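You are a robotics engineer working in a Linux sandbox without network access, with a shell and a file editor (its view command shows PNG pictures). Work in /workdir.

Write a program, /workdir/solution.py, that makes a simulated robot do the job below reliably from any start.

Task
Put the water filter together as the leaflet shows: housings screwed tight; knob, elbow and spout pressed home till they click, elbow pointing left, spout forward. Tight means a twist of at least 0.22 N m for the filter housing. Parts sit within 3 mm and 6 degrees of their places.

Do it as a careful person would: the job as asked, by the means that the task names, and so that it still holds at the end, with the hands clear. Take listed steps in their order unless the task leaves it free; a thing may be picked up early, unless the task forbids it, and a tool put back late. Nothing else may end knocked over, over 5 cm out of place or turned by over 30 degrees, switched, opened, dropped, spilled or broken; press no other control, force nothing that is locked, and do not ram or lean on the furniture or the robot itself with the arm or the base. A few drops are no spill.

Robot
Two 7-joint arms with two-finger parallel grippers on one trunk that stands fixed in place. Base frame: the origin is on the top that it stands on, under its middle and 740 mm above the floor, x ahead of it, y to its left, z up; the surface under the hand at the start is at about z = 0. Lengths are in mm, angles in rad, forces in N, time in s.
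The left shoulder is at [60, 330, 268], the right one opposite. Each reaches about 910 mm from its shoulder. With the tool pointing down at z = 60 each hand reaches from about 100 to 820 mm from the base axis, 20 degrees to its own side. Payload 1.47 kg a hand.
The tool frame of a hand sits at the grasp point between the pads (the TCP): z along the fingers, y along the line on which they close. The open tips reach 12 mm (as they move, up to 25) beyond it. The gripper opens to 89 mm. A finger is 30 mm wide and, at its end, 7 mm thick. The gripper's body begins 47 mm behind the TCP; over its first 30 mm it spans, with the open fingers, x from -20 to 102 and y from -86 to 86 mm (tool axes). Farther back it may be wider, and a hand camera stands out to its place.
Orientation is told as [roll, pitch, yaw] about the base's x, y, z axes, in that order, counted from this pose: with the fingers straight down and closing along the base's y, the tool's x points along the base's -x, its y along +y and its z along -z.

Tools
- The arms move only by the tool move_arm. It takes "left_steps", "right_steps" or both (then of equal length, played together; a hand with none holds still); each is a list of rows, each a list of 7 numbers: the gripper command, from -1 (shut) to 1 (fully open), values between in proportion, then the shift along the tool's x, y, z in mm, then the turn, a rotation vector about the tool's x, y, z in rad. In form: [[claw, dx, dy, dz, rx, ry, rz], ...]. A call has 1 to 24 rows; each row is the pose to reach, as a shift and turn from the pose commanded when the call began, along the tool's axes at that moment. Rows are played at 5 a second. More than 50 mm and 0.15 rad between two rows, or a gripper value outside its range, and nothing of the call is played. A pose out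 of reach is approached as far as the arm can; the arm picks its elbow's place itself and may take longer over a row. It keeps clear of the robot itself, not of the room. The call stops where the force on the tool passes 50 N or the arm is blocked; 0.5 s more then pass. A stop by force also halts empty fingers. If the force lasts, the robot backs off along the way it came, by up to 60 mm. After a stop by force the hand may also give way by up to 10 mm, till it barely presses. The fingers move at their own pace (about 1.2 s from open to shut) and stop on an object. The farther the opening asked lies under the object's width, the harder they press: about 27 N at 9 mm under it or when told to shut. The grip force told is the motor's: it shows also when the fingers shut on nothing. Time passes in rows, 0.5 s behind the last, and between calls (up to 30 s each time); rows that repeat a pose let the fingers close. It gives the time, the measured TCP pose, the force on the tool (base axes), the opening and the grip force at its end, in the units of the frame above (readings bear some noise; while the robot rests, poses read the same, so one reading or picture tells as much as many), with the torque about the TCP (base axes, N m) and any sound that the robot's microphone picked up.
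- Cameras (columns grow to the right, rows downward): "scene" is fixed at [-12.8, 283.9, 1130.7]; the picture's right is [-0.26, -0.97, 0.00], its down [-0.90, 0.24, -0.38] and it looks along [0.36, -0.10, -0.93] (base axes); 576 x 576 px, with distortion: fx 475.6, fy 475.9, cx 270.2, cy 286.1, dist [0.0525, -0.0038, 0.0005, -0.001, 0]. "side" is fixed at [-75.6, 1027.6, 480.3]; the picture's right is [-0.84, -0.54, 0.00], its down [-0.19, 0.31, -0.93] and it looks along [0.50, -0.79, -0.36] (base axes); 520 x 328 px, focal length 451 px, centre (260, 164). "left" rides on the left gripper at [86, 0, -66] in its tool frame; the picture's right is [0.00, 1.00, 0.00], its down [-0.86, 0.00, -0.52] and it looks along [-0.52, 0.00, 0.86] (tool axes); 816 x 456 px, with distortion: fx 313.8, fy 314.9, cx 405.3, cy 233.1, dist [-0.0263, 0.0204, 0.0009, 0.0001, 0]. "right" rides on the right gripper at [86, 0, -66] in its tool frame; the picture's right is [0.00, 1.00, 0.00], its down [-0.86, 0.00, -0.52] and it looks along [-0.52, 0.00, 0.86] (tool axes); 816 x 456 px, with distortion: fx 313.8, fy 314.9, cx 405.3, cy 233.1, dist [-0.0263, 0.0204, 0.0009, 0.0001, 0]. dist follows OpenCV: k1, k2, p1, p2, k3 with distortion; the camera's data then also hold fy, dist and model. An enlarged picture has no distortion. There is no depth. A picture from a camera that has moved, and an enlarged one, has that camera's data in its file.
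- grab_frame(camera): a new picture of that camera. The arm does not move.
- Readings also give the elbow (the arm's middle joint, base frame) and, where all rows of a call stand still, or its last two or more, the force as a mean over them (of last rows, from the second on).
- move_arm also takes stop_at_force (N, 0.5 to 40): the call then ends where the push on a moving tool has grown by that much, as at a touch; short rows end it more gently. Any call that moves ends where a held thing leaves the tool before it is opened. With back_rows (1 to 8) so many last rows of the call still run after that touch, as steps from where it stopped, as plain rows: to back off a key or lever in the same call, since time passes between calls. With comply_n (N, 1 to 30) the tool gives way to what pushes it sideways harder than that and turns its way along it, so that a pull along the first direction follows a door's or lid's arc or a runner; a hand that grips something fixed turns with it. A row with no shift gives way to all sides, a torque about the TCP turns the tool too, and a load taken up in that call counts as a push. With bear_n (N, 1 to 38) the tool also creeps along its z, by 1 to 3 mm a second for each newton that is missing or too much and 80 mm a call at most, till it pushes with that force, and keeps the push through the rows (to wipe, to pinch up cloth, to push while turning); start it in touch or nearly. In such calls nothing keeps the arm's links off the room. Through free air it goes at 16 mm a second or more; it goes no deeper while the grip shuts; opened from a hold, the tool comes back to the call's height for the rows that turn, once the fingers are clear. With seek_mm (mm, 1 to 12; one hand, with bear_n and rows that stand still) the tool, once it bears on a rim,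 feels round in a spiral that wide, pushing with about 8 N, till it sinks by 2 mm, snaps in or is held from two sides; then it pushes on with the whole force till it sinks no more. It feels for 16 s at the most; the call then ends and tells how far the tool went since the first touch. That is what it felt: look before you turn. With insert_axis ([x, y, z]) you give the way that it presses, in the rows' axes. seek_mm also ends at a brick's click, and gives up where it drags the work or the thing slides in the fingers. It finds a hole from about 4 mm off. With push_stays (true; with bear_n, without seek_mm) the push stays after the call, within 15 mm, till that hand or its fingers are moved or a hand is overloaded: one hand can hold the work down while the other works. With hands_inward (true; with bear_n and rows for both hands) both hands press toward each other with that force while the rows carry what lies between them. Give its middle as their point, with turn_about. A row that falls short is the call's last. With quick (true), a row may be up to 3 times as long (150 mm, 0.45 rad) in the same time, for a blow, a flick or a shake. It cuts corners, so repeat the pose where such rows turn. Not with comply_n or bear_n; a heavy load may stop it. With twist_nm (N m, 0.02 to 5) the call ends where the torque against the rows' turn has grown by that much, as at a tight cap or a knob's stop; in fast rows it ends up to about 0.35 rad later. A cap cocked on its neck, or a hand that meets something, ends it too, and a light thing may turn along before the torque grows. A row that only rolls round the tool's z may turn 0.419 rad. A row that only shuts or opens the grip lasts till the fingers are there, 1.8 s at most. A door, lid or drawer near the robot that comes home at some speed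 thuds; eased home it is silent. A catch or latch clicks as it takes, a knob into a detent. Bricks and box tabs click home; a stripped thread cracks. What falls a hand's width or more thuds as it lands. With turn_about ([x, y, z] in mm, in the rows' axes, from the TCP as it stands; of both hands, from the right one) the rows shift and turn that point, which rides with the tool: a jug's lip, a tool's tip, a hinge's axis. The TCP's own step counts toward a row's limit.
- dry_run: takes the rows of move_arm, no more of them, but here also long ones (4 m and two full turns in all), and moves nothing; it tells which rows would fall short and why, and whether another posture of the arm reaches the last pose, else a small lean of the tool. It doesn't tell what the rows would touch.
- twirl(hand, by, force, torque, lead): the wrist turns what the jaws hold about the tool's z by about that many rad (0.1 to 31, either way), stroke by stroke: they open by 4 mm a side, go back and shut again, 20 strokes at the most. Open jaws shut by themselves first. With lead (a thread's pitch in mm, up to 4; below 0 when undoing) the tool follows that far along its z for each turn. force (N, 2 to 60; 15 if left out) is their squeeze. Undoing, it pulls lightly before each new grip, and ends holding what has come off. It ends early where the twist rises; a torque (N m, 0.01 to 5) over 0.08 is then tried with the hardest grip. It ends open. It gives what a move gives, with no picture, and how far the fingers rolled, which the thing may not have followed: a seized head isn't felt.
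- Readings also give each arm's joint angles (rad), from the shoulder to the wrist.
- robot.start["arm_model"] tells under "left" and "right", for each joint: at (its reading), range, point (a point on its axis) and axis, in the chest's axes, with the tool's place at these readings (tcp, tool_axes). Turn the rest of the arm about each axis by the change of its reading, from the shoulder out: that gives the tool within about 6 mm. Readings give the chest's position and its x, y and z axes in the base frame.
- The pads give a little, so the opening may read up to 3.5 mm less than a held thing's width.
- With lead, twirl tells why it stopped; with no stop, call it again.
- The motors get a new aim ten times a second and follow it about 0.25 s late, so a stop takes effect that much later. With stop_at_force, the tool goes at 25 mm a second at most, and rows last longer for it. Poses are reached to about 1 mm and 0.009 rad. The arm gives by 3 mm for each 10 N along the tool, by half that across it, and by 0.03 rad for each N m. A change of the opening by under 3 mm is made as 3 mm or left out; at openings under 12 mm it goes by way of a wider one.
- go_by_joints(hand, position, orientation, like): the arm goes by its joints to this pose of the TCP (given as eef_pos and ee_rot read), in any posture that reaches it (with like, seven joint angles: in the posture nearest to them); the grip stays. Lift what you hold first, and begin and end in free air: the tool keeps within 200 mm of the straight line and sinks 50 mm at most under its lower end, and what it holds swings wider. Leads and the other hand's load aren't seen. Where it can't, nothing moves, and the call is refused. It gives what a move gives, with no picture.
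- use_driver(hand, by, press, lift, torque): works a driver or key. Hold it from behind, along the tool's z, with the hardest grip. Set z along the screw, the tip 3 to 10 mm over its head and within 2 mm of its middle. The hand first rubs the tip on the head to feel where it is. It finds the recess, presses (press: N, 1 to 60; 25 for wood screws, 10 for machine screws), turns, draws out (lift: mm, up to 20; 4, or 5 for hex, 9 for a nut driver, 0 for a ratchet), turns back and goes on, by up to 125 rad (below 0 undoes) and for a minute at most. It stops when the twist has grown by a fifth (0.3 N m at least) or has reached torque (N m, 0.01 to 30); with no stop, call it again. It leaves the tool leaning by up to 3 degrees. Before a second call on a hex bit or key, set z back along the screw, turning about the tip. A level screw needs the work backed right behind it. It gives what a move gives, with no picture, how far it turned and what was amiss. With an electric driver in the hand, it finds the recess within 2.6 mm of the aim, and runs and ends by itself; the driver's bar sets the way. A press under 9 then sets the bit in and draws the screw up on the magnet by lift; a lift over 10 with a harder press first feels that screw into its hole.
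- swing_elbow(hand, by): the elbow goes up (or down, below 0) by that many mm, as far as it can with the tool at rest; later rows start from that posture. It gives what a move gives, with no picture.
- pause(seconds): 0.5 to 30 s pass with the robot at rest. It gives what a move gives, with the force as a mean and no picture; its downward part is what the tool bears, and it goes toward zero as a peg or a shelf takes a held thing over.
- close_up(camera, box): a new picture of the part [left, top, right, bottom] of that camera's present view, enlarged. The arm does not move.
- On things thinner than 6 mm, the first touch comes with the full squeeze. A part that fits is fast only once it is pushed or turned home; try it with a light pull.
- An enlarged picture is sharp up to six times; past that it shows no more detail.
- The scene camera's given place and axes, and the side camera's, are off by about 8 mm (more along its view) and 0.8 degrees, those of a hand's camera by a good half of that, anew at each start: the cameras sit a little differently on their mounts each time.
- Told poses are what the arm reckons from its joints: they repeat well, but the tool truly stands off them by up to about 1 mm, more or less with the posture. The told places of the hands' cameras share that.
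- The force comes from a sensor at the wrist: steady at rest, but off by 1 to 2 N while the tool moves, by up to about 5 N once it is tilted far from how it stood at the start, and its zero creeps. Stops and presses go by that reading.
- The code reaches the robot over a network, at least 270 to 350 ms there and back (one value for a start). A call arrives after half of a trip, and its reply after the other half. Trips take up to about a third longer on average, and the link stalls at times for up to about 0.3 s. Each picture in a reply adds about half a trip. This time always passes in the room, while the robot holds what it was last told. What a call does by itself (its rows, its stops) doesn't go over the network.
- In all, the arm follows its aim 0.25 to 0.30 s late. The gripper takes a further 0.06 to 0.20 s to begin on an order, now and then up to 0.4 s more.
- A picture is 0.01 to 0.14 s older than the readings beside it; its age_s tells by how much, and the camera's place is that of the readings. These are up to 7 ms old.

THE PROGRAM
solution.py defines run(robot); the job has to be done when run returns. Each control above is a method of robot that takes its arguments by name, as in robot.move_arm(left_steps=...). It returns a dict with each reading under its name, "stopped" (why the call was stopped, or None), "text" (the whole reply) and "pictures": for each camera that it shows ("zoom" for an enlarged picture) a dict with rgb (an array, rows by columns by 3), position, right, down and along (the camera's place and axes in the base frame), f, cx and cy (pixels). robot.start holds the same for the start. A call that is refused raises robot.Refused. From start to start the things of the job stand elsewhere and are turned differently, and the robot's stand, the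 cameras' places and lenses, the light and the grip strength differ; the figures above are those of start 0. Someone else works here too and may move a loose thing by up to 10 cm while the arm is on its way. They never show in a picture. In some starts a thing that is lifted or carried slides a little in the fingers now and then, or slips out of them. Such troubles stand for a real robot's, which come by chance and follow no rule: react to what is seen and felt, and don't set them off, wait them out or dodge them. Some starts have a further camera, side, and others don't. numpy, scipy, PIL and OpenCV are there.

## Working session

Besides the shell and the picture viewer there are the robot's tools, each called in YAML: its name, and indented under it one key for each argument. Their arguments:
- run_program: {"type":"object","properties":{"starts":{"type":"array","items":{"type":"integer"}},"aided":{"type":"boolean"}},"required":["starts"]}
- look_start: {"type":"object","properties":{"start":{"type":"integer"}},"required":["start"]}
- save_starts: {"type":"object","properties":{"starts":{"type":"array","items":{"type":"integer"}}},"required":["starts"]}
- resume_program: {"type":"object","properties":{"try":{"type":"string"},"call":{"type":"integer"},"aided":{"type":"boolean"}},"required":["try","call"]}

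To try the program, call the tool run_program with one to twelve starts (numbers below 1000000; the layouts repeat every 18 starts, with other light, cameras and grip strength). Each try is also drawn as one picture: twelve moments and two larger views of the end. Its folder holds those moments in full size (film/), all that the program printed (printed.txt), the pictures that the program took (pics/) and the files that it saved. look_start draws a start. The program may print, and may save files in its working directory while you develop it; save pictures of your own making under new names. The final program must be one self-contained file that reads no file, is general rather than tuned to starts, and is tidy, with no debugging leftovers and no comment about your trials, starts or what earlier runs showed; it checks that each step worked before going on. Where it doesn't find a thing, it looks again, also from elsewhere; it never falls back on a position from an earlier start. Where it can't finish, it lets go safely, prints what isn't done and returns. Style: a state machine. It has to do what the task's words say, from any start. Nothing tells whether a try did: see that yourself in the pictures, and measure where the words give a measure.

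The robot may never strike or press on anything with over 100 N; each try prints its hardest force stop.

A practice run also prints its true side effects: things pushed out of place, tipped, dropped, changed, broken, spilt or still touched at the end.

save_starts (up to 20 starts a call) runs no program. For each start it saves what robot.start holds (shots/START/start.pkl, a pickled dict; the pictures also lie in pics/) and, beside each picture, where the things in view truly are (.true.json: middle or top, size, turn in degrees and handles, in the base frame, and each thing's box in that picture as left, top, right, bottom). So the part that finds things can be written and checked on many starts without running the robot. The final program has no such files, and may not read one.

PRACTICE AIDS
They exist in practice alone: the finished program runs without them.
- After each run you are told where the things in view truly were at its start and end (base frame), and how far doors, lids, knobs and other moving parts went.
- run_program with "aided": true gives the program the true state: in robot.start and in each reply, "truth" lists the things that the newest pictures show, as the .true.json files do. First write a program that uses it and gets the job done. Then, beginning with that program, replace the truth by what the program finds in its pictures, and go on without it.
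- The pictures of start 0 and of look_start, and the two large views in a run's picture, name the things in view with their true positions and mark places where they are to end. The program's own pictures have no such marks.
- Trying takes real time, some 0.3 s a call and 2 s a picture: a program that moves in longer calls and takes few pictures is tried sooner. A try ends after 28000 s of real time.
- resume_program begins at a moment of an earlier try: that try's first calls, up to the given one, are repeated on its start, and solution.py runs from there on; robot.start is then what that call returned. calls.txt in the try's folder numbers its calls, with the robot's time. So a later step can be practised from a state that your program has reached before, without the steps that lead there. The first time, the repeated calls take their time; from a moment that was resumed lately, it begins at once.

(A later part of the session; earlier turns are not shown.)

```bash
cd /workdir/dev; cat p6_things.py p7_room.py
```

```text
# --------------------------------------------------------------------------------------
# The things of the job. A part's frame has z up as it sits on the base, and x the way it points.
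# --------------------------------------------------------------------------------------


@dataclass(eq=False)
class Kind:
    name: str
    edges: list
    solids: list
    rests: list = field(default_factory=lambda: [frame()])      # how it can lie on a level floor
    yaws: np.ndarray = field(default_factory=lambda: all_round(36))     # the turns under which it is looked for
    marks: tuple = ()       # what is to be in view when it takes a part
    is_round: bool = False
    hides_itself: bool = False

    def shape(self):
        return self_hidden(self.edges, self.solids) if self.hides_itself else self.edges

    def skin(self):
        return skin(self.solids, 8)

    def middle(self):
        return (self.skin.min(0) + self.skin.max(0)) / 2


@dataclass(eq=False)
class Thing:
    kind: Kind
    pose: np.ndarray
    is_sure: bool = True        # whether it is well known where and how it lies

    @property
    def solids(self):
        return moved(self.pose, self.kind.solids)

    @property
    def skin(self):
        return apply(self.pose, self.kind.skin)

    @property
    def middle(self):
        return apply(self.pose, self.kind.middle)


def on_side(radius, length):
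    return frame((-length / 2, 0, radius)) @ turn(Y, np.pi / 2)


def on_head(length):
    return frame(length * Z) @ turn(Y, np.pi)


def cartridge(name, colour):
    if colour == "dark":
        shape = drum(colour, 18.75, 0.5, 85.5)
    else:
        shape = drum(colour, 18.9, 0.5, 10, faces=(-1,)) + drum(colour, 18.9, 76, 85.7, faces=(1,))
        shape += [("any", flanks(18.75, 12, 74))]
    shape += [("dark", circle(86 * Z, 6.3)), ("dark", circle(0 * Z, 6.3, -1))]
    return Kind(name, shape, [post(19, 0, 86)], [frame(), on_side(19, 86)], is_round=True)


def flat_rests(radius, middle):
    return [frame(radius * Z) @ turn(X, side * np.pi / 2) @ frame(-np.array(middle)) for side in (1, -1)]


PORTS = {"sediment": (-85, 14), "carbon": (0, 14), "mineral": (85, 14)}
PORT_COLOURS = {"sediment": "yellow", "carbon": "dark", "mineral": "green"}
INLET, OUTLET, STEM = (-147, 14), (147, 14), (42.5, -47)

KNOB = Kind("knob",
            [*itertools.product(("blue", "any"), (ridges([(12.6, 0), (12.5, 15.5), (9.2, 18)]), flanks(12.55, 1, 14.5))),
             ("any", circle(0 * Z, 3.7, -1))],
            [post(12.5, 0, 18)], [frame(), on_side(12.5, 18), on_head(18)], is_round=True)
SEAL = Kind("seal", [("red", rims(29, 0.25, 2.75)), ("red", rims(23.5, 0, 3.75, side=-1))],
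            [post(29, 0, 5)], [frame(4 * Z)], is_round=True)
CARTRIDGES = {name: cartridge(f"{name} cartridge", colour) for name, colour in PORT_COLOURS.items()}
HOUSING = Kind("housing",
               drum("blue", 28.2, 0.7, 17.5, faces=(-1,)) + drum("blue", 28.2, 98, 102, faces=(1,))
               + [("any", flanks(27.8, 22, 95))],
               [post(28, 0, 105)], [frame(), on_side(28, 105), on_head(105)], is_round=True)


def cap_evidence(pose, views):
    """From 1, if a housing's cap is where this pose has it, to -1, if it is at the other end.

    At the cap the end face is blue and the wall just beside it clear; at the mouth it is the other way round.
    """
    outward, votes = round_about(10)[0], []
    for view, (end, facing) in itertools.product(views, ((105, 1), (0, -1))):
        for points, normals, sign in ((end * Z + 12 * outward, facing * Z, facing),
                                      ((end - 12 * facing) * Z + 28 * outward, outward, -facing)):
            points = apply(pose, points)
            seen = view.shows(points) & (np.sum(normals @ pose[:3, :3].T * unit(view.eye - points), 1) > 0.25)
            votes += [*sign * np.clip(view.sample("blue", view.project(points)[None])[0] - 1.1, -1, 1)[seen]]
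    return sum(votes) / (len(votes) + 8)


PLUG = [("any", flanks(5, -12, -2))]
ELBOW = Kind("elbow",
             PLUG + [("any", flanks(9, 1, 10)), ("any", rims(9, 0, 27.25)), ("any", circle(30 * Z, 7)),
                     ("any", tube(spaced((11, 0, 20), (21, 0, 20), 1.5), 8))]
             + moved_shape(frame(20 * Z) @ turn(Y, np.pi / 2), drum("blue", 7, 22.5, 26, faces=(1,))),
             [post(5, -14, 0), post(9, 0, 30), rod(8.5, (0, 0, 20), (26, 0, 20))],
             flat_rests(9, (0, 0, 15)), hides_itself=True)

BEND = np.linspace(np.pi, 0, 25)
SPOUT_PIPE = np.r_[spaced(38 * Z, 111 * Z, 4), np.c_[30 + 30 * np.cos(BEND), 0 * BEND, 115 + 30 * np.sin(BEND)],
                   spaced((60, 0, 111), (60, 0, 102), 4)]
SPOUT = Kind("spout",
             PLUG + [("any", flanks(9, 1, 27)), ("any", rims(9, 0, 28, faces=(-1,))), ("any", tube(SPOUT_PIPE, 5))],
             [post(5, -14, 0), post(9, 0, 35), post(5, 35, 116), post(5, 100, 116, x=60)]
             + [rod(5, start, end) for start, end in zip(SPOUT_PIPE[19:43:6], SPOUT_PIPE[25:44:6])],
             flat_rests(7, (20, 0, 80)), hides_itself=True)

SOCKET = [("any", rims(11, 32, 47.6)), ("any", circle(47.6 * Z, 5.15))]
PLATE = block((-165, -63, 0), (165, 63, 32), is_floor=True)
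BASE = Kind(
    "base",
    [("plain", side) for side in oblong(31 * Z, 164.2, 62.2, 6, step=8, seen_from=-1)]
    + [(PORT_COLOURS[name], side) for name, (x, _) in PORTS.items()
       for side in oblong(np.array([x, -25.3, 32]), 24.6, 5.2, 2, step=2)]
    + [edge for port in PORTS.values() for edge in moved_shape(
        frame((*port, 0)), [("any", circle(46 * Z, 21.1)), ("any", flanks(6, 48, 59))])]
    + [edge for socket in (INLET, OUTLET) for edge in moved_shape(frame((*socket, 0)), SOCKET)]
    + moved_shape(frame((*STEM, 0)), [("any", rims(8, 32, 35))]),
    [PLATE, post(8, 32, 46, *STEM), post(11, 32, 48, *INLET), post(11, 32, 48, *OUTLET)]
    + [replace(post(22.5, 32, 46, *port), is_floor=True) for port in PORTS.values()]
    + [post(6, 46, 62, *port) for port in PORTS.values()],
    yaws=all_round(120), marks=tuple(itertools.product(np.linspace(-160, 160, 9), (-60, -25, 60), [33])),
    hides_itself=True)

TRAY = Kind(
    "tray",
    [("plain", side) for side in oblong(0 * Z, 159, 119, 25, step=8, seen_from=1)
     + oblong(12 * Z, 160, 120, 25, step=8, seen_from=-1)],
    [block((-160, -120, 0), (160, 120, 4), is_floor=True)]
    + [block(np.multiply(low, (sign, sign, 1)), np.multiply(high, (sign, sign, 1))) for sign in (1, -1)
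       for low, high in (((156, -120, 0), (160, 120, 12)), ((-160, 116, 0), (160, 120, 12)))],
    yaws=all_round(60) / 2)
HOLDER = Kind("holder", drum("any", 12, -16, 0, faces=(1,)) + [("any", circle(0 * Z, 5.5))], [post(12, -16, 0)])
HOLDERS = {ELBOW: frame((0, -42, 20)) @ turn(Z, -np.pi / 2), SPOUT: frame((100, -44, 20)) @ turn(Z, -np.pi / 2)}

LEAFLET = Kind(
    "leaflet",
    [("plain", line(-200 * Y, 200 * Y, -X, step=10))]
    + [("plain", line((5, side * 210, 10), (46, side * 210, 90), side * Y, step=6)) for side in (1, -1)],
    [*moved(turn(Y, -1.1), [block((0, -212, -60), (300, 212, 3))]), block((60, -212, 0), (160, 212, 110))],
    yaws=np.linspace(-0.5, 0.5, 21))
WALL = Kind("wall", [], [block((-5, -2000, -100), (500, 2000, 1500))])
FLOOR = Kind("floor", [], [])


# --------------------------------------------------------------------------------------
# The room: what stands where
# --------------------------------------------------------------------------------------

TABLE_TOP = block((-300, -2000, -100), (1200, 2000, 0), is_floor=True)
MAST = [post(62, 0, 170), rod(30, (-20, 0, 100), (-200, 0, 600))]
UNSEEN_ROOM = [block((600, -2000, 0), (900, 2000, 1500)), block((-200, -2000, 0), (900, 2000, 190)),
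               block((480, -2000, 0), (900, 2000, 270))]       # kept clear of until the room is seen
PARTS = [SEAL, HOUSING, CARTRIDGES["sediment"], CARTRIDGES["mineral"], KNOB, CARTRIDGES["carbon"], SPOUT, ELBOW]
LEANING = (9, 9, 9, 0.4, 0.4, 0.3)     # how far a part that leans on something may be off a level rest


def fit_middle(kind, start, spread, views, **manner):
    """Fit a thing's pose, turning it about its middle; a housing's outline is tried both ways round."""
    middle = frame(kind.middle * (kind in PARTS))
    shape, back = moved_shape(inverse(middle), kind.shape), inverse(middle)
    found = fit(shape, start @ middle, spread, views, **manner)
    if kind is HOUSING and found.merit > 0.25 and cap_evidence(found.pose @ back, views) < 0.3:
        found = max(found, fit(shape, found.pose @ turn(Y, np.pi), spread, views, **manner),
                    key=lambda either: either.merit + 0.15 * cap_evidence(either.pose @ back, views))
    return replace(found, pose=found.pose @ back)


def fit_afresh(kind, start, spread, views, grain):
    """Fit a thing that may not be there at all; a part counts less if it hardly stands out."""
    found = fit_middle(kind, start, spread, views, grain=grain)
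    if kind in PARTS and found.merit > 0.38:
        found.support -= 1.5 * max(0.18 - standing_out(kind.shape, found, views, grain), 0)
    return found


class Room:
    def __init__(self, fixtures):
        self.fixtures = [TABLE_TOP, *MAST, *fixtures]
        self.table = None
        self.assembly = BASE
        self.things = []
        self.phantoms = []      # things that a close look did not bear out

    def all(self, kind):
        return [thing for thing in self.things if thing.kind is kind]

    @property
    def base(self):
        return next(iter(self.all(self.assembly)), None)

    def solids(self, without=()):
        if self.table is None:
            return self.fixtures + UNSEEN_ROOM
        return self.fixtures + [solid for thing in self.things if thing not in without for solid in thing.solids]

    def fixed_solids(self):
        return self.solids(without=[thing for thing in self.things if thing.kind not in (WALL, LEAFLET, TRAY)])

    def covers(self, without=()):
        return [solid for solid in self.solids(without) if solid.pose[2, 3] + solid.half[2] > 8]

    def floor_height(self, point):
        """The height of the table, tray, plate or boss under a point."""
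        return max(solid.pose[2, 3] + solid.half[2] for solid in self.solids() if solid.is_floor
                   and np.all(np.abs(apply(inverse(solid.pose), point)[:2]) < solid.half[:2]))

    def is_vacant(self, kind, pose, step=None):
        """Whether a thing could be at this pose; the step's part may be on the fitting that takes it."""
        thing, solids = Thing(kind, raised(pose, 3)), self.solids()
        if step and kind is step.kind and self.base:
            solids = self.solids(without=[self.base]) + off_axis(self.base.solids, self.base.pose @ step.places[0])
        return (Solids(solids).gap(thing.middle[None]) > 0
                and all(np.linalg.norm(other.middle - thing.middle) > 20 for other in self.all(kind)))

    def free_spots(self, part, arms, count=8):
        """Spots on a level floor, with room all round and within easy reach, the nearest to the part first."""
        others = Solids([replace(solid, is_floor=False) for solid in self.covers(without=[part])])
        low, high = self.table
        spots = [np.array([x, y, 0]) for x in np.arange(200, high[0] - 150, 30)
                 for y in np.arange(low[1] + 90, high[1] - 90, 30)
                 if all(280 < np.linalg.norm((x, y) - arm.linkage.shoulder[:2]) < 620 for arm in arms)]
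        spots = [spot + self.floor_height(spot) * Z for spot in spots
                 if others.gap(spot + np.outer((8, 50, 100), Z), enough=80) > 62]
        spots.sort(key=lambda spot: np.linalg.norm(spot - part.middle))
        chosen = []
        for spot in spots:
            if all(np.linalg.norm(spot - other) > 70 for other in chosen):
                chosen.append(spot)
        return chosen[:count]

    def free_holders(self, part):
        others = [thing for thing in self.things if thing.kind in HOLDERS and thing is not part]
        return [holder for holder in self.all(HOLDER) if all(distance(other.pose, holder.pose) > 8 for other in others)]

    def mistrust(self, thing):
        thing.is_sure = False
        if thing.kind in PARTS:
            self.phantoms.append(Thing(thing.kind, thing.pose))

    def credit(self, kind, found):
        """A fit's merit, less what close looks at the same place have said against it."""
        middle = Thing(kind, found.pose).middle
        return found.merit - 0.06 * sum(np.linalg.norm(other.middle - middle) < 15
                                        for other in self.phantoms if other.kind is kind)

    def seeds(self, kind, plan, level, count, step, rests=None):
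        """The likeliest poses for a kind of thing that lies on a floor of about this height."""
        for rest in rests or kind.rests:
            yaws = [0] if kind.is_round and abs(rest[2, 2]) > 0.9 else kind.yaws
            poses = plan.matches(kind.shape, raised(rest, level), yaws)
            poses = (raised(pose, self.floor_height(pose[:3, 3]) - level) for pose in poses)
            poses = itertools.islice((pose for pose in poses if self.is_vacant(kind, pose, step)), 8 * count)
            yield from sorted(poses, key=lambda pose: -likeness(kind.shape, pose, plan.views, 3.0))[:count]

    def hints(self, kind, step):
        """Poses where a kind of part belongs: in its holder, or on its way into its seat."""
        poses = [tray.pose @ turn(Z, yaw) @ HOLDERS[kind]
                 for tray in self.all(TRAY) for yaw in (0, np.pi) if kind in HOLDERS]
        if kind is step.kind and self.base:
            poses += [raised(self.base.pose @ step.places[0], height) for height in (1, 7, 14)]
        return poses

    def add(self, kind, found):
        """Take a fit for true; a part found in its holder tells where the holders are."""
        is_sure = kind not in PARTS or kind is not KNOB and found.pose[2, 2] > 0.998 and found.merit > 0.5
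        self.things.append(Thing(kind, found.pose, is_sure))
        for tray, yaw in itertools.product(self.all(TRAY), (0, np.pi)):
            rack = tray.pose @ turn(Z, yaw)
            if kind in HOLDERS and distance(rack @ HOLDERS[kind], found.pose) < 10 and not self.all(HOLDER):
                self.things += [Thing(HOLDER, rack @ place) for place in HOLDERS.values()]

    def find(self, kind, wanted, views, former, step):
        """Add things of a kind till there are so many, as far as the views show them."""
        views = [view.behind(self.covers()) for view in views]
        low, high = self.table
        plan = Plan(views, (high[0] - 330, low[1]) if kind is LEAFLET else low - 10, high + 10)
        is_part = kind not in (LEAFLET, self.assembly, TRAY)
        spread = (8, 8, 6, 0.04, 0.04, 0.15) if is_part else (6, 6, 1, 0.003, 0.003, 0.04)
        known = [thing.pose for thing in former if thing.kind is kind] + self.hints(kind, step)
        fits = []

        def leaning():
            for found in sorted(fits, key=lambda found: -self.credit(kind, found))[:12]:
                if self.is_vacant(kind, found.pose, step):
                    yield from (raised(found.pose, height) for height in (4, 14))

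        searches = [(known, spread, 0.5), (self.seeds(kind, plan, 3, wanted + 3, step), spread, 0.46),
                    (self.seeds(kind, plan, 32, 8, step), spread, 0.46), (leaning() if is_part else [], LEANING, 0.38)]
        for seeds, spread, least in searches:
            if len(self.all(kind)) < wanted:
                fits += [fit_afresh(kind, seed, spread, views, 0.9) for seed in seeds]
            for found in sorted(fits, key=lambda found: -self.credit(kind, found)):
                if len(self.all(kind)) < wanted and self.credit(kind, found) > least:
                    if self.is_vacant(kind, found.pose, step):
                        self.add(kind, found)

    def find_closely(self, part, views, step):
        """Find out from close views how a part lies; tell whether it is there at all."""
        kind = part.kind
        self.things.remove(part)
        views = [view.behind(self.covers()) for view in views]
        plan = Plan(views, part.middle[:2] - 45, part.middle[:2] + 45)
        seeds = [part.pose, *self.seeds(kind, plan, self.floor_height(part.middle), 2, step)]
        fits = [fit_afresh(kind, seed, (6, 6, 6, 0.1, 0.1, 0.15), views, 0.4) for seed in seeds]
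        if max(found.merit for found in fits) < 0.55:
            fits += [fit_afresh(kind, found.pose, LEANING, views, 0.4) for found in fits]
        found = max(fits, key=lambda found: found.merit)
        if found.merit < 0.38:
            self.mistrust(part)
            return False
        self.things.append(Thing(kind, found.pose))
        return True

    def is_in_sight(self, thing, views):
        point = thing.middle[None]
        return any(distance(view.pose, thing.pose) < 600 and view.shows(point, border=40)[0] for view in views)

    def survey(self, views, parts, step):
        """Find the table, what stands on it, and these kinds of part, each as often as it is listed.

        What is known stays as it is where the views don't show it.
        """
        if self.table is None:
            plan = Plan([view.behind(self.fixtures[1:]) for view in views], (-150, -950), (900, 950))
            self.table = plan.extent("green")
            self.things = [Thing(WALL, frame(self.table[1][0] * X))]
        base = self.base
        former = [thing for thing in self.things
                  if (thing is base or thing.kind in PARTS) and self.is_in_sight(thing, views)]
        self.things = [thing for thing in self.things if thing not in former]
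        for kind, wanted in ((LEAFLET, 1), (self.assembly, 1), (TRAY, 2)):
            self.find(kind, wanted, views, former, step)
        if base and not self.base:
            self.things.append(replace(base, is_sure=False))
        for kind in PARTS:
            self.find(kind, parts.count(kind), views, former, step)
```

```bash
cd /workdir/dev; cat p8_arm.py p9_plan.py p5_hand.py
```

```text
# --------------------------------------------------------------------------------------
# The arms
# --------------------------------------------------------------------------------------


class Setback(Exception):
    """A step did not go as it should."""


class NoWay(Setback):
    """An arm cannot get to a pose."""


class Linkage:
    """An arm's kinematics, for many postures at once."""

    def __init__(self, model, chest):
        self.home = np.array(model["at"])
        self.low, self.high = np.array(model["range"]).T
        self.points = apply(chest, model["point"])
        self.axes = unit(np.array(model["axis"]) @ chest[:3, :3].T)
        self.tool = chest @ frame(model["tcp"], Rotation.from_matrix(np.transpose(model["tool_axes"])).as_matrix())
        self.shoulder = self.points[0]

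    def forward(self, angles):
        """The tool's poses, and each joint's place and axis."""
        angles = np.atleast_2d(angles)
        chain, points, axes = np.tile(np.eye(4), (len(angles), 1, 1)), [], []
        for point, axis, change in zip(self.points, self.axes, (angles - self.home).T):
            points.append(chain[:, :3, :3] @ point + chain[:, :3, 3])
            axes.append(chain[:, :3, :3] @ axis)
            joint = np.tile(np.eye(4), (len(angles), 1, 1))
            joint[:, :3, :3] = Rotation.from_rotvec(change[:, None] * axis).as_matrix()
            joint[:, :3, 3] = point - joint[:, :3, :3] @ point
            chain = chain @ joint
        return chain @ self.tool, np.stack(points, 1), np.stack(axes, 1)

    def solve(self, poses):
        """Elbow-up postures for the poses, and how far each is from a limit (below 0: out of reach).

        The elbow swings aside only as far as it takes to keep the last joint off its stops.
        """
        poses = np.reshape(poses, (-1, 4, 4))
        wrist = poses[:, :3, 3] - 240 * poses[:, :3, 2] - self.shoulder
        angles = np.tile([0.0, 0.0, 0.0, 1.8, 0.0, 1.3, 0.0], (len(poses), 1))
        angles[:, 0] = np.arctan2(wrist[:, 1], wrist[:, 0]) * self.axes[0, 2]
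        misses, slopes = self.misses(angles, poses)
        angles[:, 6] = np.sum(misses[:, 3:] * slopes[:, 6, 3:], 1)
        angles, leeway = self.settle(angles, poses, fixed=2)
        most = self.high[6] - 0.2
        if (cramped := np.abs(angles[:, 6]) > most).any():
            angles[:, 6] = np.clip(angles[:, 6], -most, most)
            angles[cramped], leeway[cramped] = self.settle(angles[cramped], poses[cramped], fixed=6)
        return angles, leeway

    def misses(self, angles, poses):
        """The shift and turn that each posture lacks, and how each joint moves the tool."""
        tool, points, axes = self.forward(angles)
        twist = Rotation.from_matrix(poses[:, :3, :3] @ tool[:, :3, :3].transpose(0, 2, 1)).as_rotvec()
        return (np.c_[(poses[:, :3, 3] - tool[:, :3, 3]) / 300, twist],
                np.concatenate([np.cross(axes, tool[:, None, :3, 3] - points) / 300, axes], 2))

    def settle(self, angles, poses, fixed):
        """Damped least squares, with one joint held."""
        for _ in range(30):
            misses, slopes = self.misses(angles, poses)
            slopes[:, fixed] = 0
            step = np.linalg.solve(slopes @ slopes.transpose(0, 2, 1) + 1e-3 * np.eye(7),
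                                   slopes @ misses[..., None])[..., 0]
            angles = angles + step / np.maximum(np.abs(step).max(1, keepdims=True) / 0.4, 1)
            angles[:, 3] = np.clip(angles[:, 3], 0.05, 3.14)
        angles = (angles + np.pi) % (2 * np.pi) - np.pi
        leeway = np.minimum(angles - self.low, self.high - angles).min(1)
        return angles, np.where(np.linalg.norm(misses, axis=1) < 3e-3, leeway, -1.0)

    def bones(self, angles):
        """The tool's poses, and the shoulder, elbow, wrist and flange of each posture."""
        tool, points, _ = self.forward(angles)
        return tool, points[:, [0, 3, 5, 6]]


class Arm:
    LINK_RADIUS = 62.0
    BERTH = 60.0        # that the other arm has to give it
    LEVERS = np.array([550, 550, 350, 450, 250, 300, 110])     # mm of travel for a rad of each joint

    def __init__(self, robot, name, readings, sounds):
        self.robot, self.name, self.readings, self.sounds = robot, name, readings, sounds
        chest = frame(readings["chest position"], np.transpose(readings["chest axes"]))
        self.linkage = Linkage(readings["arm_model"][name], chest)
        self.side = np.sign(self.linkage.shoulder[1])
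        self.mount = CAMERA_MOUNT
        self.claw = 1.0
        self.aim = self.pose        # the pose that the motors were last told
        self.lens = readings["pictures"][name]
        aside = frame(self.linkage.shoulder * (1, 1, 0) + 400 * Z) @ turn(Z, 1.45 * self.side) @ frame(380 * X)
        self.parking = aside @ turn(Z, np.pi) @ DOWN
        self.parked = self.linkage.solve(self.parking)[0][0]

    def read(self, name):
        return np.array(self.readings[f"{self.name}_{name}"], float)

    @property
    def pose(self):
        return frame(self.read("eef_pos"), Rotation.from_euler("xyz", self.read("ee_rot")).as_matrix()) @ DOWN

    @property
    def opening(self):
        return float(self.read("opening"))

    def solids(self, angles=None):
        """The room that the robot keeps free round the arm."""
        tool, bones = self.linkage.bones(self.read("joint angles") if angles is None else angles)
        links = [rod(self.LINK_RADIUS, start, end) for start, end in zip(bones[0], bones[0, 1:])]
        hand = moved(tool[0], HAND_BODY + finger_solids(self.opening))
        return [replace(solid, half=solid.half + self.BERTH)
                for solid in [post(self.LINK_RADIUS, 0, 270, *self.linkage.shoulder[:2]), *links, *hand]]

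    def gaps(self, angles, obstacles, points):
        """The room left round the arm, and round the points that ride on its tool, in each posture."""
        found = []
        for tool, (_, elbow, wrist, flange) in zip(*self.linkage.bones(angles)):
            balls = np.r_[np.linspace(elbow, wrist, 7), [flange]]
            radii = self.LINK_RADIUS + np.array([10, 3, 0, 0, 0, 0, 0, -15])
            found.append(min(obstacles.gap(apply(tool, points)), obstacles.gap(balls, radii)))
        return np.array(found)

    def call(self, control, aim=None, **arguments):
        """Run one of the robot's controls; tell why it was stopped, if it was."""
        reply = getattr(self.robot, control)(**arguments)
        self.readings.update(reply)
        self.aim = self.pose if aim is None or reply["stopped"] else aim
        self.sounds += re.findall(r"snap|click|pop", " ".join(re.findall(r"heard: (.*)", reply["text"])))
        return reply["stopped"]

    def play(self, steps, **manner):
        rows = [[self.claw, *map(float, step)] for step in steps]
        aim = None if "bear_n" in manner else self.aim @ frame(rows[-1][1:4]) @ turn(rows[-1][4:], 1)
        return self.call("move_arm", aim, **{f"{self.name}_steps": rows}, **manner)

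    def go(self, goal, step=25.0, **manner):
        """Move the tool straight to the goal."""
        while True:
            change = inverse(self.aim) @ goal
            whole = np.r_[change[:3, 3], rotvec(change)]
            count = 1 + int(max(np.linalg.norm(whole[:3]) / step, np.linalg.norm(whole[3:]) / 0.12))
            stopped = self.play([whole * k / count for k in range(1, min(count, 24) + 1)], **manner)
            if stopped or count <= 24:
                return stopped

    def routes(self, start, goal, obstacles, points):
        """Rows of postures that lead from one posture to another clear of the obstacles; the roomy and short first."""
        def stops_over(angles):
            tool = self.linkage.forward(angles)[0][0]
            inward = unit((self.linkage.shoulder - tool[:3, 3]) * (1, 1, 0))
            stops, leeway = self.linkage.solve([frame(up * Z + back * inward) @ tool for up, back in
                                                ((70, 0), (70, 90), (140, -70), (200, 0), (200, 130), (260, 260))])
            return [stop for stop in stops[leeway > 0.05] if self.gaps(stop, obstacles, points)[0] > 20]

        @functools.lru_cache(None)
        def margin(one, other):
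            """The room left along a leg, but for the stretches where it leaves or nears a tight place."""
            path = np.linspace(one, other, 3 + int(np.linalg.norm(np.subtract(other, one) * self.LEVERS) / 20))
            gaps = self.gaps(path, obstacles, points)
            ramp = 2.5 * np.arange(len(path)) - 3
            return np.min(gaps[gaps < np.minimum(gaps[0] + ramp, gaps[-1] + ramp[::-1])], initial=np.inf)

        ways = [[tuple(angles) for angles in (start, first, second, goal) if angles is not None]
                for first in [None, self.parked, *stops_over(start)] for second in [None, *stops_over(goal)]]
        ways.sort(key=lambda way: np.linalg.norm(np.diff(way, axis=0) * self.LEVERS, axis=1).sum() + 50 * len(way))
        for least, way in itertools.product((20, 10), ways):
            if all(margin(one, other) >= least for one, other in zip(way, way[1:])):
                yield [stop for one, other in zip(way, way[1:])
                       for stop in np.linspace(one, other, 2 + int(abs(other[0] - one[0]) / 1.2))[1:]]

    def travel(self, goal, obstacles, points):
        """Go by the joints to a pose of the tool; rise a little whenever there is no way from where it is."""
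        angles, leeway = self.linkage.solve(goal)
        if leeway[0] < 0:
            raise NoWay(f"the {self.name} arm does not reach there")
        for attempt in range(4):
            routes = self.routes(self.read("joint angles"), angles[0], obstacles, points)
            stops = next(itertools.islice(routes, attempt // 2, None), None)
            if stops and self.follow(stops, goal):
                return
            if stopped := self.go(raised(self.aim, 40)):
                raise Setback(stopped)
        raise NoWay(f"the {self.name} arm has no clear way")

    def follow(self, stops, goal):
        """Go through the postures; tell whether the robot took them all."""
        for stop, pose in zip(stops, [*self.linkage.forward(stops)[0][:-1], goal]):
            orientation = Rotation.from_matrix((pose @ DOWN)[:3, :3]).as_euler("xyz")
            try:
                stopped = self.call("go_by_joints", pose, hand=self.name, position=pose[:3, 3].tolist(),
                                    orientation=orientation.tolist(), like=stop.tolist())
            except self.robot.Refused:
                return False
            if stopped:
                raise Setback(stopped)
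        return True

    def ease(self, free):
        """Give way to what pushes the tool, till the force reads as it did in free air."""
        push = self.read("wrist_force") - free
        if np.linalg.norm(push) > 3:
            self.go(frame(push * (0.15, 0.15, 0.38)) @ self.aim)
            self.aim = self.pose

    def set_opening(self, opening):
        self.claw = float(np.clip(2 * opening / FULL_OPENING - 1, -1, 1))
        self.play([np.zeros(6)])

    def look(self, around=None):
        """A picture at rest: the whole view, or the part of it round some points, enlarged."""
        self.call("pause", seconds=0.5)
        pose, fingers = self.pose @ self.mount, [Solids(moved(self.pose, finger_solids(self.opening)))]
        if around is None:
            return View(self.robot.grab_frame(camera=self.name)["pictures"][self.name], pose, fingers)
        whole = View(self.lens, pose)
        pixels = whole.project(around)
        low, high = pixels.min(0), pixels.max(0)
        size = whole.size * np.clip(np.max((high - low + 16) / whole.size), 1 / 6, 1)
        corner = np.clip((low + high - size) / 2, 0, whole.size - size)
        box = [int(value) for value in (*corner, *(corner + size))]
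        return View(self.robot.close_up(camera=self.name, box=box)["pictures"]["zoom"], pose, fingers)



# --------------------------------------------------------------------------------------
# Grips, and choosing where an arm has room for them
# --------------------------------------------------------------------------------------

SPARE = 14.0        # how much wider than a part the fingers open for it
AMPLE = 22.0        # more room than this is worth nothing
STROKE = 1.3        # how far the hand turns a housing at a time


@dataclass(eq=False)
class Grip:
    point: np.ndarray       # where the fingers pinch, in the part's frame
    tool: np.ndarray        # the tool's pose in the part's frame
    width: float            # the opening while the part is held
    cost: float             # how much more room it must leave than the plainest grip to be chosen

    @property
    def is_straight(self):
        return self.tool[2, 2] < -0.999

    def way_out(self, kind):
        """How far the tool has to back off till the fingertips are clear of the part."""
        points = apply(inverse(self.tool), kind.skin)
        return tip_reach(self.width) - points[np.abs(points[:, 0]) < 25, 2].min() + 12

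    def lookout(self, kind, pose):
        """The tool's pose from which a part is looked at before the hand comes down."""
        way_out = self.way_out(kind)
        return raised(backed(pose @ self.tool, way_out), max(35, 105 - way_out))


def grips(point, width, depth, pitches=(0,), shifts=(0,), turns=(0,), cost=0.0):
    """Grips with the fingertips depth beyond the point, pitched either way about the line on which they close.

    A shift above 0 brings the fingertips' lower corner toward the point.
    """
    return [Grip(np.array(point, float),
                 frame(point) @ turn(Z, yaw) @ turn(Y, side * pitch) @ DOWN
                 @ frame((side * shift, 0, depth - tip_reach(width))),
                 width, cost + 10 * pitch + 0.3 * abs(shift))
            for pitch in pitches for shift in shifts for yaw in turns for side in ((1, -1) if pitch or shift else (1,))]


def stub_grips(rolls):
    """Grips on the elbow's stub alone, with the hand rolled about it."""
    return [Grip(np.array([18.0, 0, 20]),
                 frame((25, 0, 20)) @ turn(X, side * roll) @ turn(Z, yaw) @ DOWN @ frame((6 - tip_reach(17)) * Z), 17, 6)
            for roll in rolls for side in (1, -1) for yaw in BOTH_SIDES]


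def clear_views(choice, kind, point):
    """The grips that keep the hand off a part and leave the camera a view of a point on it."""
    body, cover = Solids(HAND_BODY), Solids([solid for solid in kind.solids if solid.pose[2, 3] > 100])
    return [grip for grip in choice if body.gap(apply(inverse(grip.tool), kind.skin)) > 5
            and not cover.hides((grip.tool @ CAMERA_MOUNT)[:3, 3], np.array([point], float))[0]]


BOTH_SIDES, CROSSWISE = (0, np.pi), (np.pi / 2, -np.pi / 2)
GRIPS = {
    KNOB: grips((0, 0, 10), 25, 6, shifts=(0, 8)) + grips((0, 0, 10), 25, 3, (0.3, 0.5), (0, 7))
    + grips((0, 0, 8), 25, 0, (0.78,)) + grips((0, 0, 12), 25, 0, (0.78,), cost=4)
    + grips((0, 0, 9), 25, 8, (1.57,), (0, 8, -8)) + grips((0, 0, 6), 25, 0, (2.36,)),
    SEAL: [grip for side in (1, -1) for pitch, shift in ((0.3, 9), (0.55, 12))
           for grip in grips((0, 26 * side, 3), 6.5, 0.5, (pitch,), (shift,))],
    HOUSING: grips((0, 0, 88), 56, 13) + grips((0, 0, 72), 56, 12, (0.3, 0.6, 0.8, 1.0, 1.2))
    + grips((0, 0, 85), 56, 12, (1.45,)) + grips((0, 0, 52), 56, 14, (1.57,))
    + grips((0, 0, 30), 56, 12, (2.0, 2.4)),
    ELBOW: grips((0, 0, 20), 18, 8, turns=BOTH_SIDES) + grips((0, 0, 20), 18, 6, (0.25, 0.5), turns=BOTH_SIDES)
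    + grips((8.5, 0, 20), 35, 5, (0.78,), (-9,), CROSSWISE) + grips((8.5, 0, 20), 35, 7, (1.57,), turns=CROSSWISE)
    + stub_grips((0.45, 0.7)),
    SPOUT: clear_views(grips((0, 0, 105), 10, 12, (0, 0.25), turns=BOTH_SIDES)
                       + grips((0, 0, 120), 10, 12, (0, 0.25, 0.5), turns=BOTH_SIDES, cost=4)
                       + grips((0, 0, 20), 18, 5, (0.78,), (-9,), CROSSWISE)
                       + grips((0, 0, 20), 18, 7, (1.57,), turns=CROSSWISE), SPOUT, (0, 0, 0)),
    BASE: grips((*PORTS["carbon"], 41), 45, 6, turns=all_round(12)),
    **dict.fromkeys(CARTRIDGES.values(), grips((0, 0, 72), 38, 13)
                    + grips((0, 0, 62), 38, 6, (0.3, 0.6, 0.8, 1.0, 1.2)) + grips((0, 0, 43), 38, 12, (1.57,))),
}


def spins(kind, pose, count=24):
    """The poses in which a part is the same as in this one; a leaning part's first has its y level."""
    if not kind.is_round:
        return [pose]
    start = np.arctan2(pose[2, 1], pose[2, 0]) if abs(pose[2, 2]) < 0.98 else 0.0
    return [pose @ turn(Z, start + angle) for angle in all_round(count)]


def best_place(arm, kind, grip, places, obstacles, sights, rise, stroke=0.0):
    """The merit and the index of the part's place where the arm has the best room and view with this grip.

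    The hand has to come down to it from rise above, and to turn there by stroke.
    """
    tools = np.reshape(places, (-1, 4, 4)) @ grip.tool
    fingers = np.r_[finger_skin(grip.width + SPARE), finger_skin(grip.width)]
    slopes = np.abs(tools[:, 2, 1] - grip.tool[2, 1])       # of the line on which the fingers close
    indices = [index for index, tool in enumerate(tools) if tool[2, 2] < -0.05 and slopes[index] < 0.35
               and obstacles.gap(apply(tool, fingers), enough=2) > 1.5]
    if not indices:
        return -np.inf, None
    way_out, tools = grip.way_out(kind), tools[indices]
    paths = np.array([[tool, backed(tool, way_out), raised(tool, rise / 2), raised(tool, rise),
                       raised(backed(tool, way_out), 35),
                       *(tool @ turn(Z, share * stroke) for share in (0.33, 0.67, 1) if stroke)] for tool in tools])
    angles, leeway = arm.linkage.solve(paths)
    angles, leeway = angles.reshape(len(paths), -1, 7), leeway.reshape(len(paths), -1).min(1)
    ease = (8 * np.minimum(leeway, 0.5) - 30 * slopes[indices] - grip.cost
            - np.maximum(0, -arm.side * tools[:, 1, 3]) / 25)
    best = -np.inf, None
    for k in np.argsort(-ease):
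        if ease[k] + AMPLE + 7 < best[0]:
            break
        swung = np.abs(angles[k, :, 2]).max() > 0.01
        if leeway[k] > 0.1 and np.ptp(angles[k, :, 6]) < 2 and not (swung and stroke):
            gap = arm.gaps(angles[k], obstacles, hand_skin(grip.width + SPARE)).min()
            seen = View(arm.lens, paths[k, 2] @ arm.mount, [obstacles]).shows(sights(places[indices[k]]), 20).mean()
            merit = ease[k] + min(gap, AMPLE) + 8 * seen - 3 * swung
            if gap > 1.5 and merit > best[0]:
                best = merit, indices[k]
    return best

# --------------------------------------------------------------------------------------
# The hand, in the tool's frame
# --------------------------------------------------------------------------------------

FULL_OPENING = 89.0
DOWN = frame(axes=np.diag([-1.0, 1.0, -1.0]))
CAMERA_MOUNT = frame((86.5, 0, -66.8), Rotation.from_matrix(
    [[0, -0.8562, -0.5167], [1, 0, 0], [0, -0.5167, 0.8562]]).as_matrix())
CAMERA_SLANT = np.arcsin(0.5167)


def tip_reach(opening):
    """How far the fingertips stand beyond the TCP: the fingers swing on links of 55 mm."""
    return np.sqrt(55 ** 2 - (opening / 2 - 8.9) ** 2) - 30


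def finger_solids(opening):
    inner, tip = opening / 2, tip_reach(opening)
    steps = ((0, 7, tip - 12, tip), (0, 14, tip - 38, tip - 12), (3, 25, tip - 50, tip - 38),
             (3, 33, tip - 62, tip - 50), (3, max(42, 53 - inner), -100, tip - 62))
    return [block((-16, side * (inner + near), back), (16, side * (inner + far), front))
            for side in (1, -1) for near, far, back, front in steps]


HAND_BODY = [
    block((-23, -52, -77), (23, 52, -47)), block((-38, -52, -150), (38, 52, -77)),
    post(42, -260, -150), block((-58, -16, -120), (-34, 16, -82)), block((-12, -56, -174), (12, -38, -153)),
    block((73, -13, -99), (110, 13, -67)), rod(13, (36, 0, -122), (82, 0, -90)),
]


@functools.lru_cache(None)
def finger_skin(opening):
    return skin(finger_solids(opening), 11)


@functools.lru_cache(None)
def hand_skin(opening):
    return np.r_[finger_skin(opening), skin(HAND_BODY, 22)]


def finger_outline(opening):
    """The edges of the wide open fingers against the room, as the hand's camera sees them."""
    tip = tip_reach(opening)
    edges = (((-14.85, 0, -35), (-14.85, 0, -10), -X), ((-9, 0, -1.25), (8, 0, -1.25), Z),
             ((16, 6.8, -19), (16, 6.8, -8), Y), ((8, 13.7, -37), (8, 13.7, -18), Y),
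             ((14, 2.6, -0.5), (14, 5.6, -0.5), Z))
    shift = np.array([0, opening / 2, tip])
    return [("dark", line((start + shift) * mirror, (end + shift) * mirror, outward * mirror, step=0.6))
            for mirror in ((1, 1, 1), (1, -1, 1)) for start, end, outward in edges]


def fit_mount(views, opening):
    """Where the camera really sits on the hand, from how it sees the open fingers."""
    for view in views:
        view.place(CAMERA_MOUNT)
        view.covers.clear()
    outline = moved_shape(inverse(CAMERA_MOUNT), finger_outline(opening))
    found = fit(outline, CAMERA_MOUNT, [10, 10, 10, 0.02, 0.02, 0.02], views, grain=0.08)
    return replace(found, pose=CAMERA_MOUNT @ inverse(found.pose) @ CAMERA_MOUNT)
```

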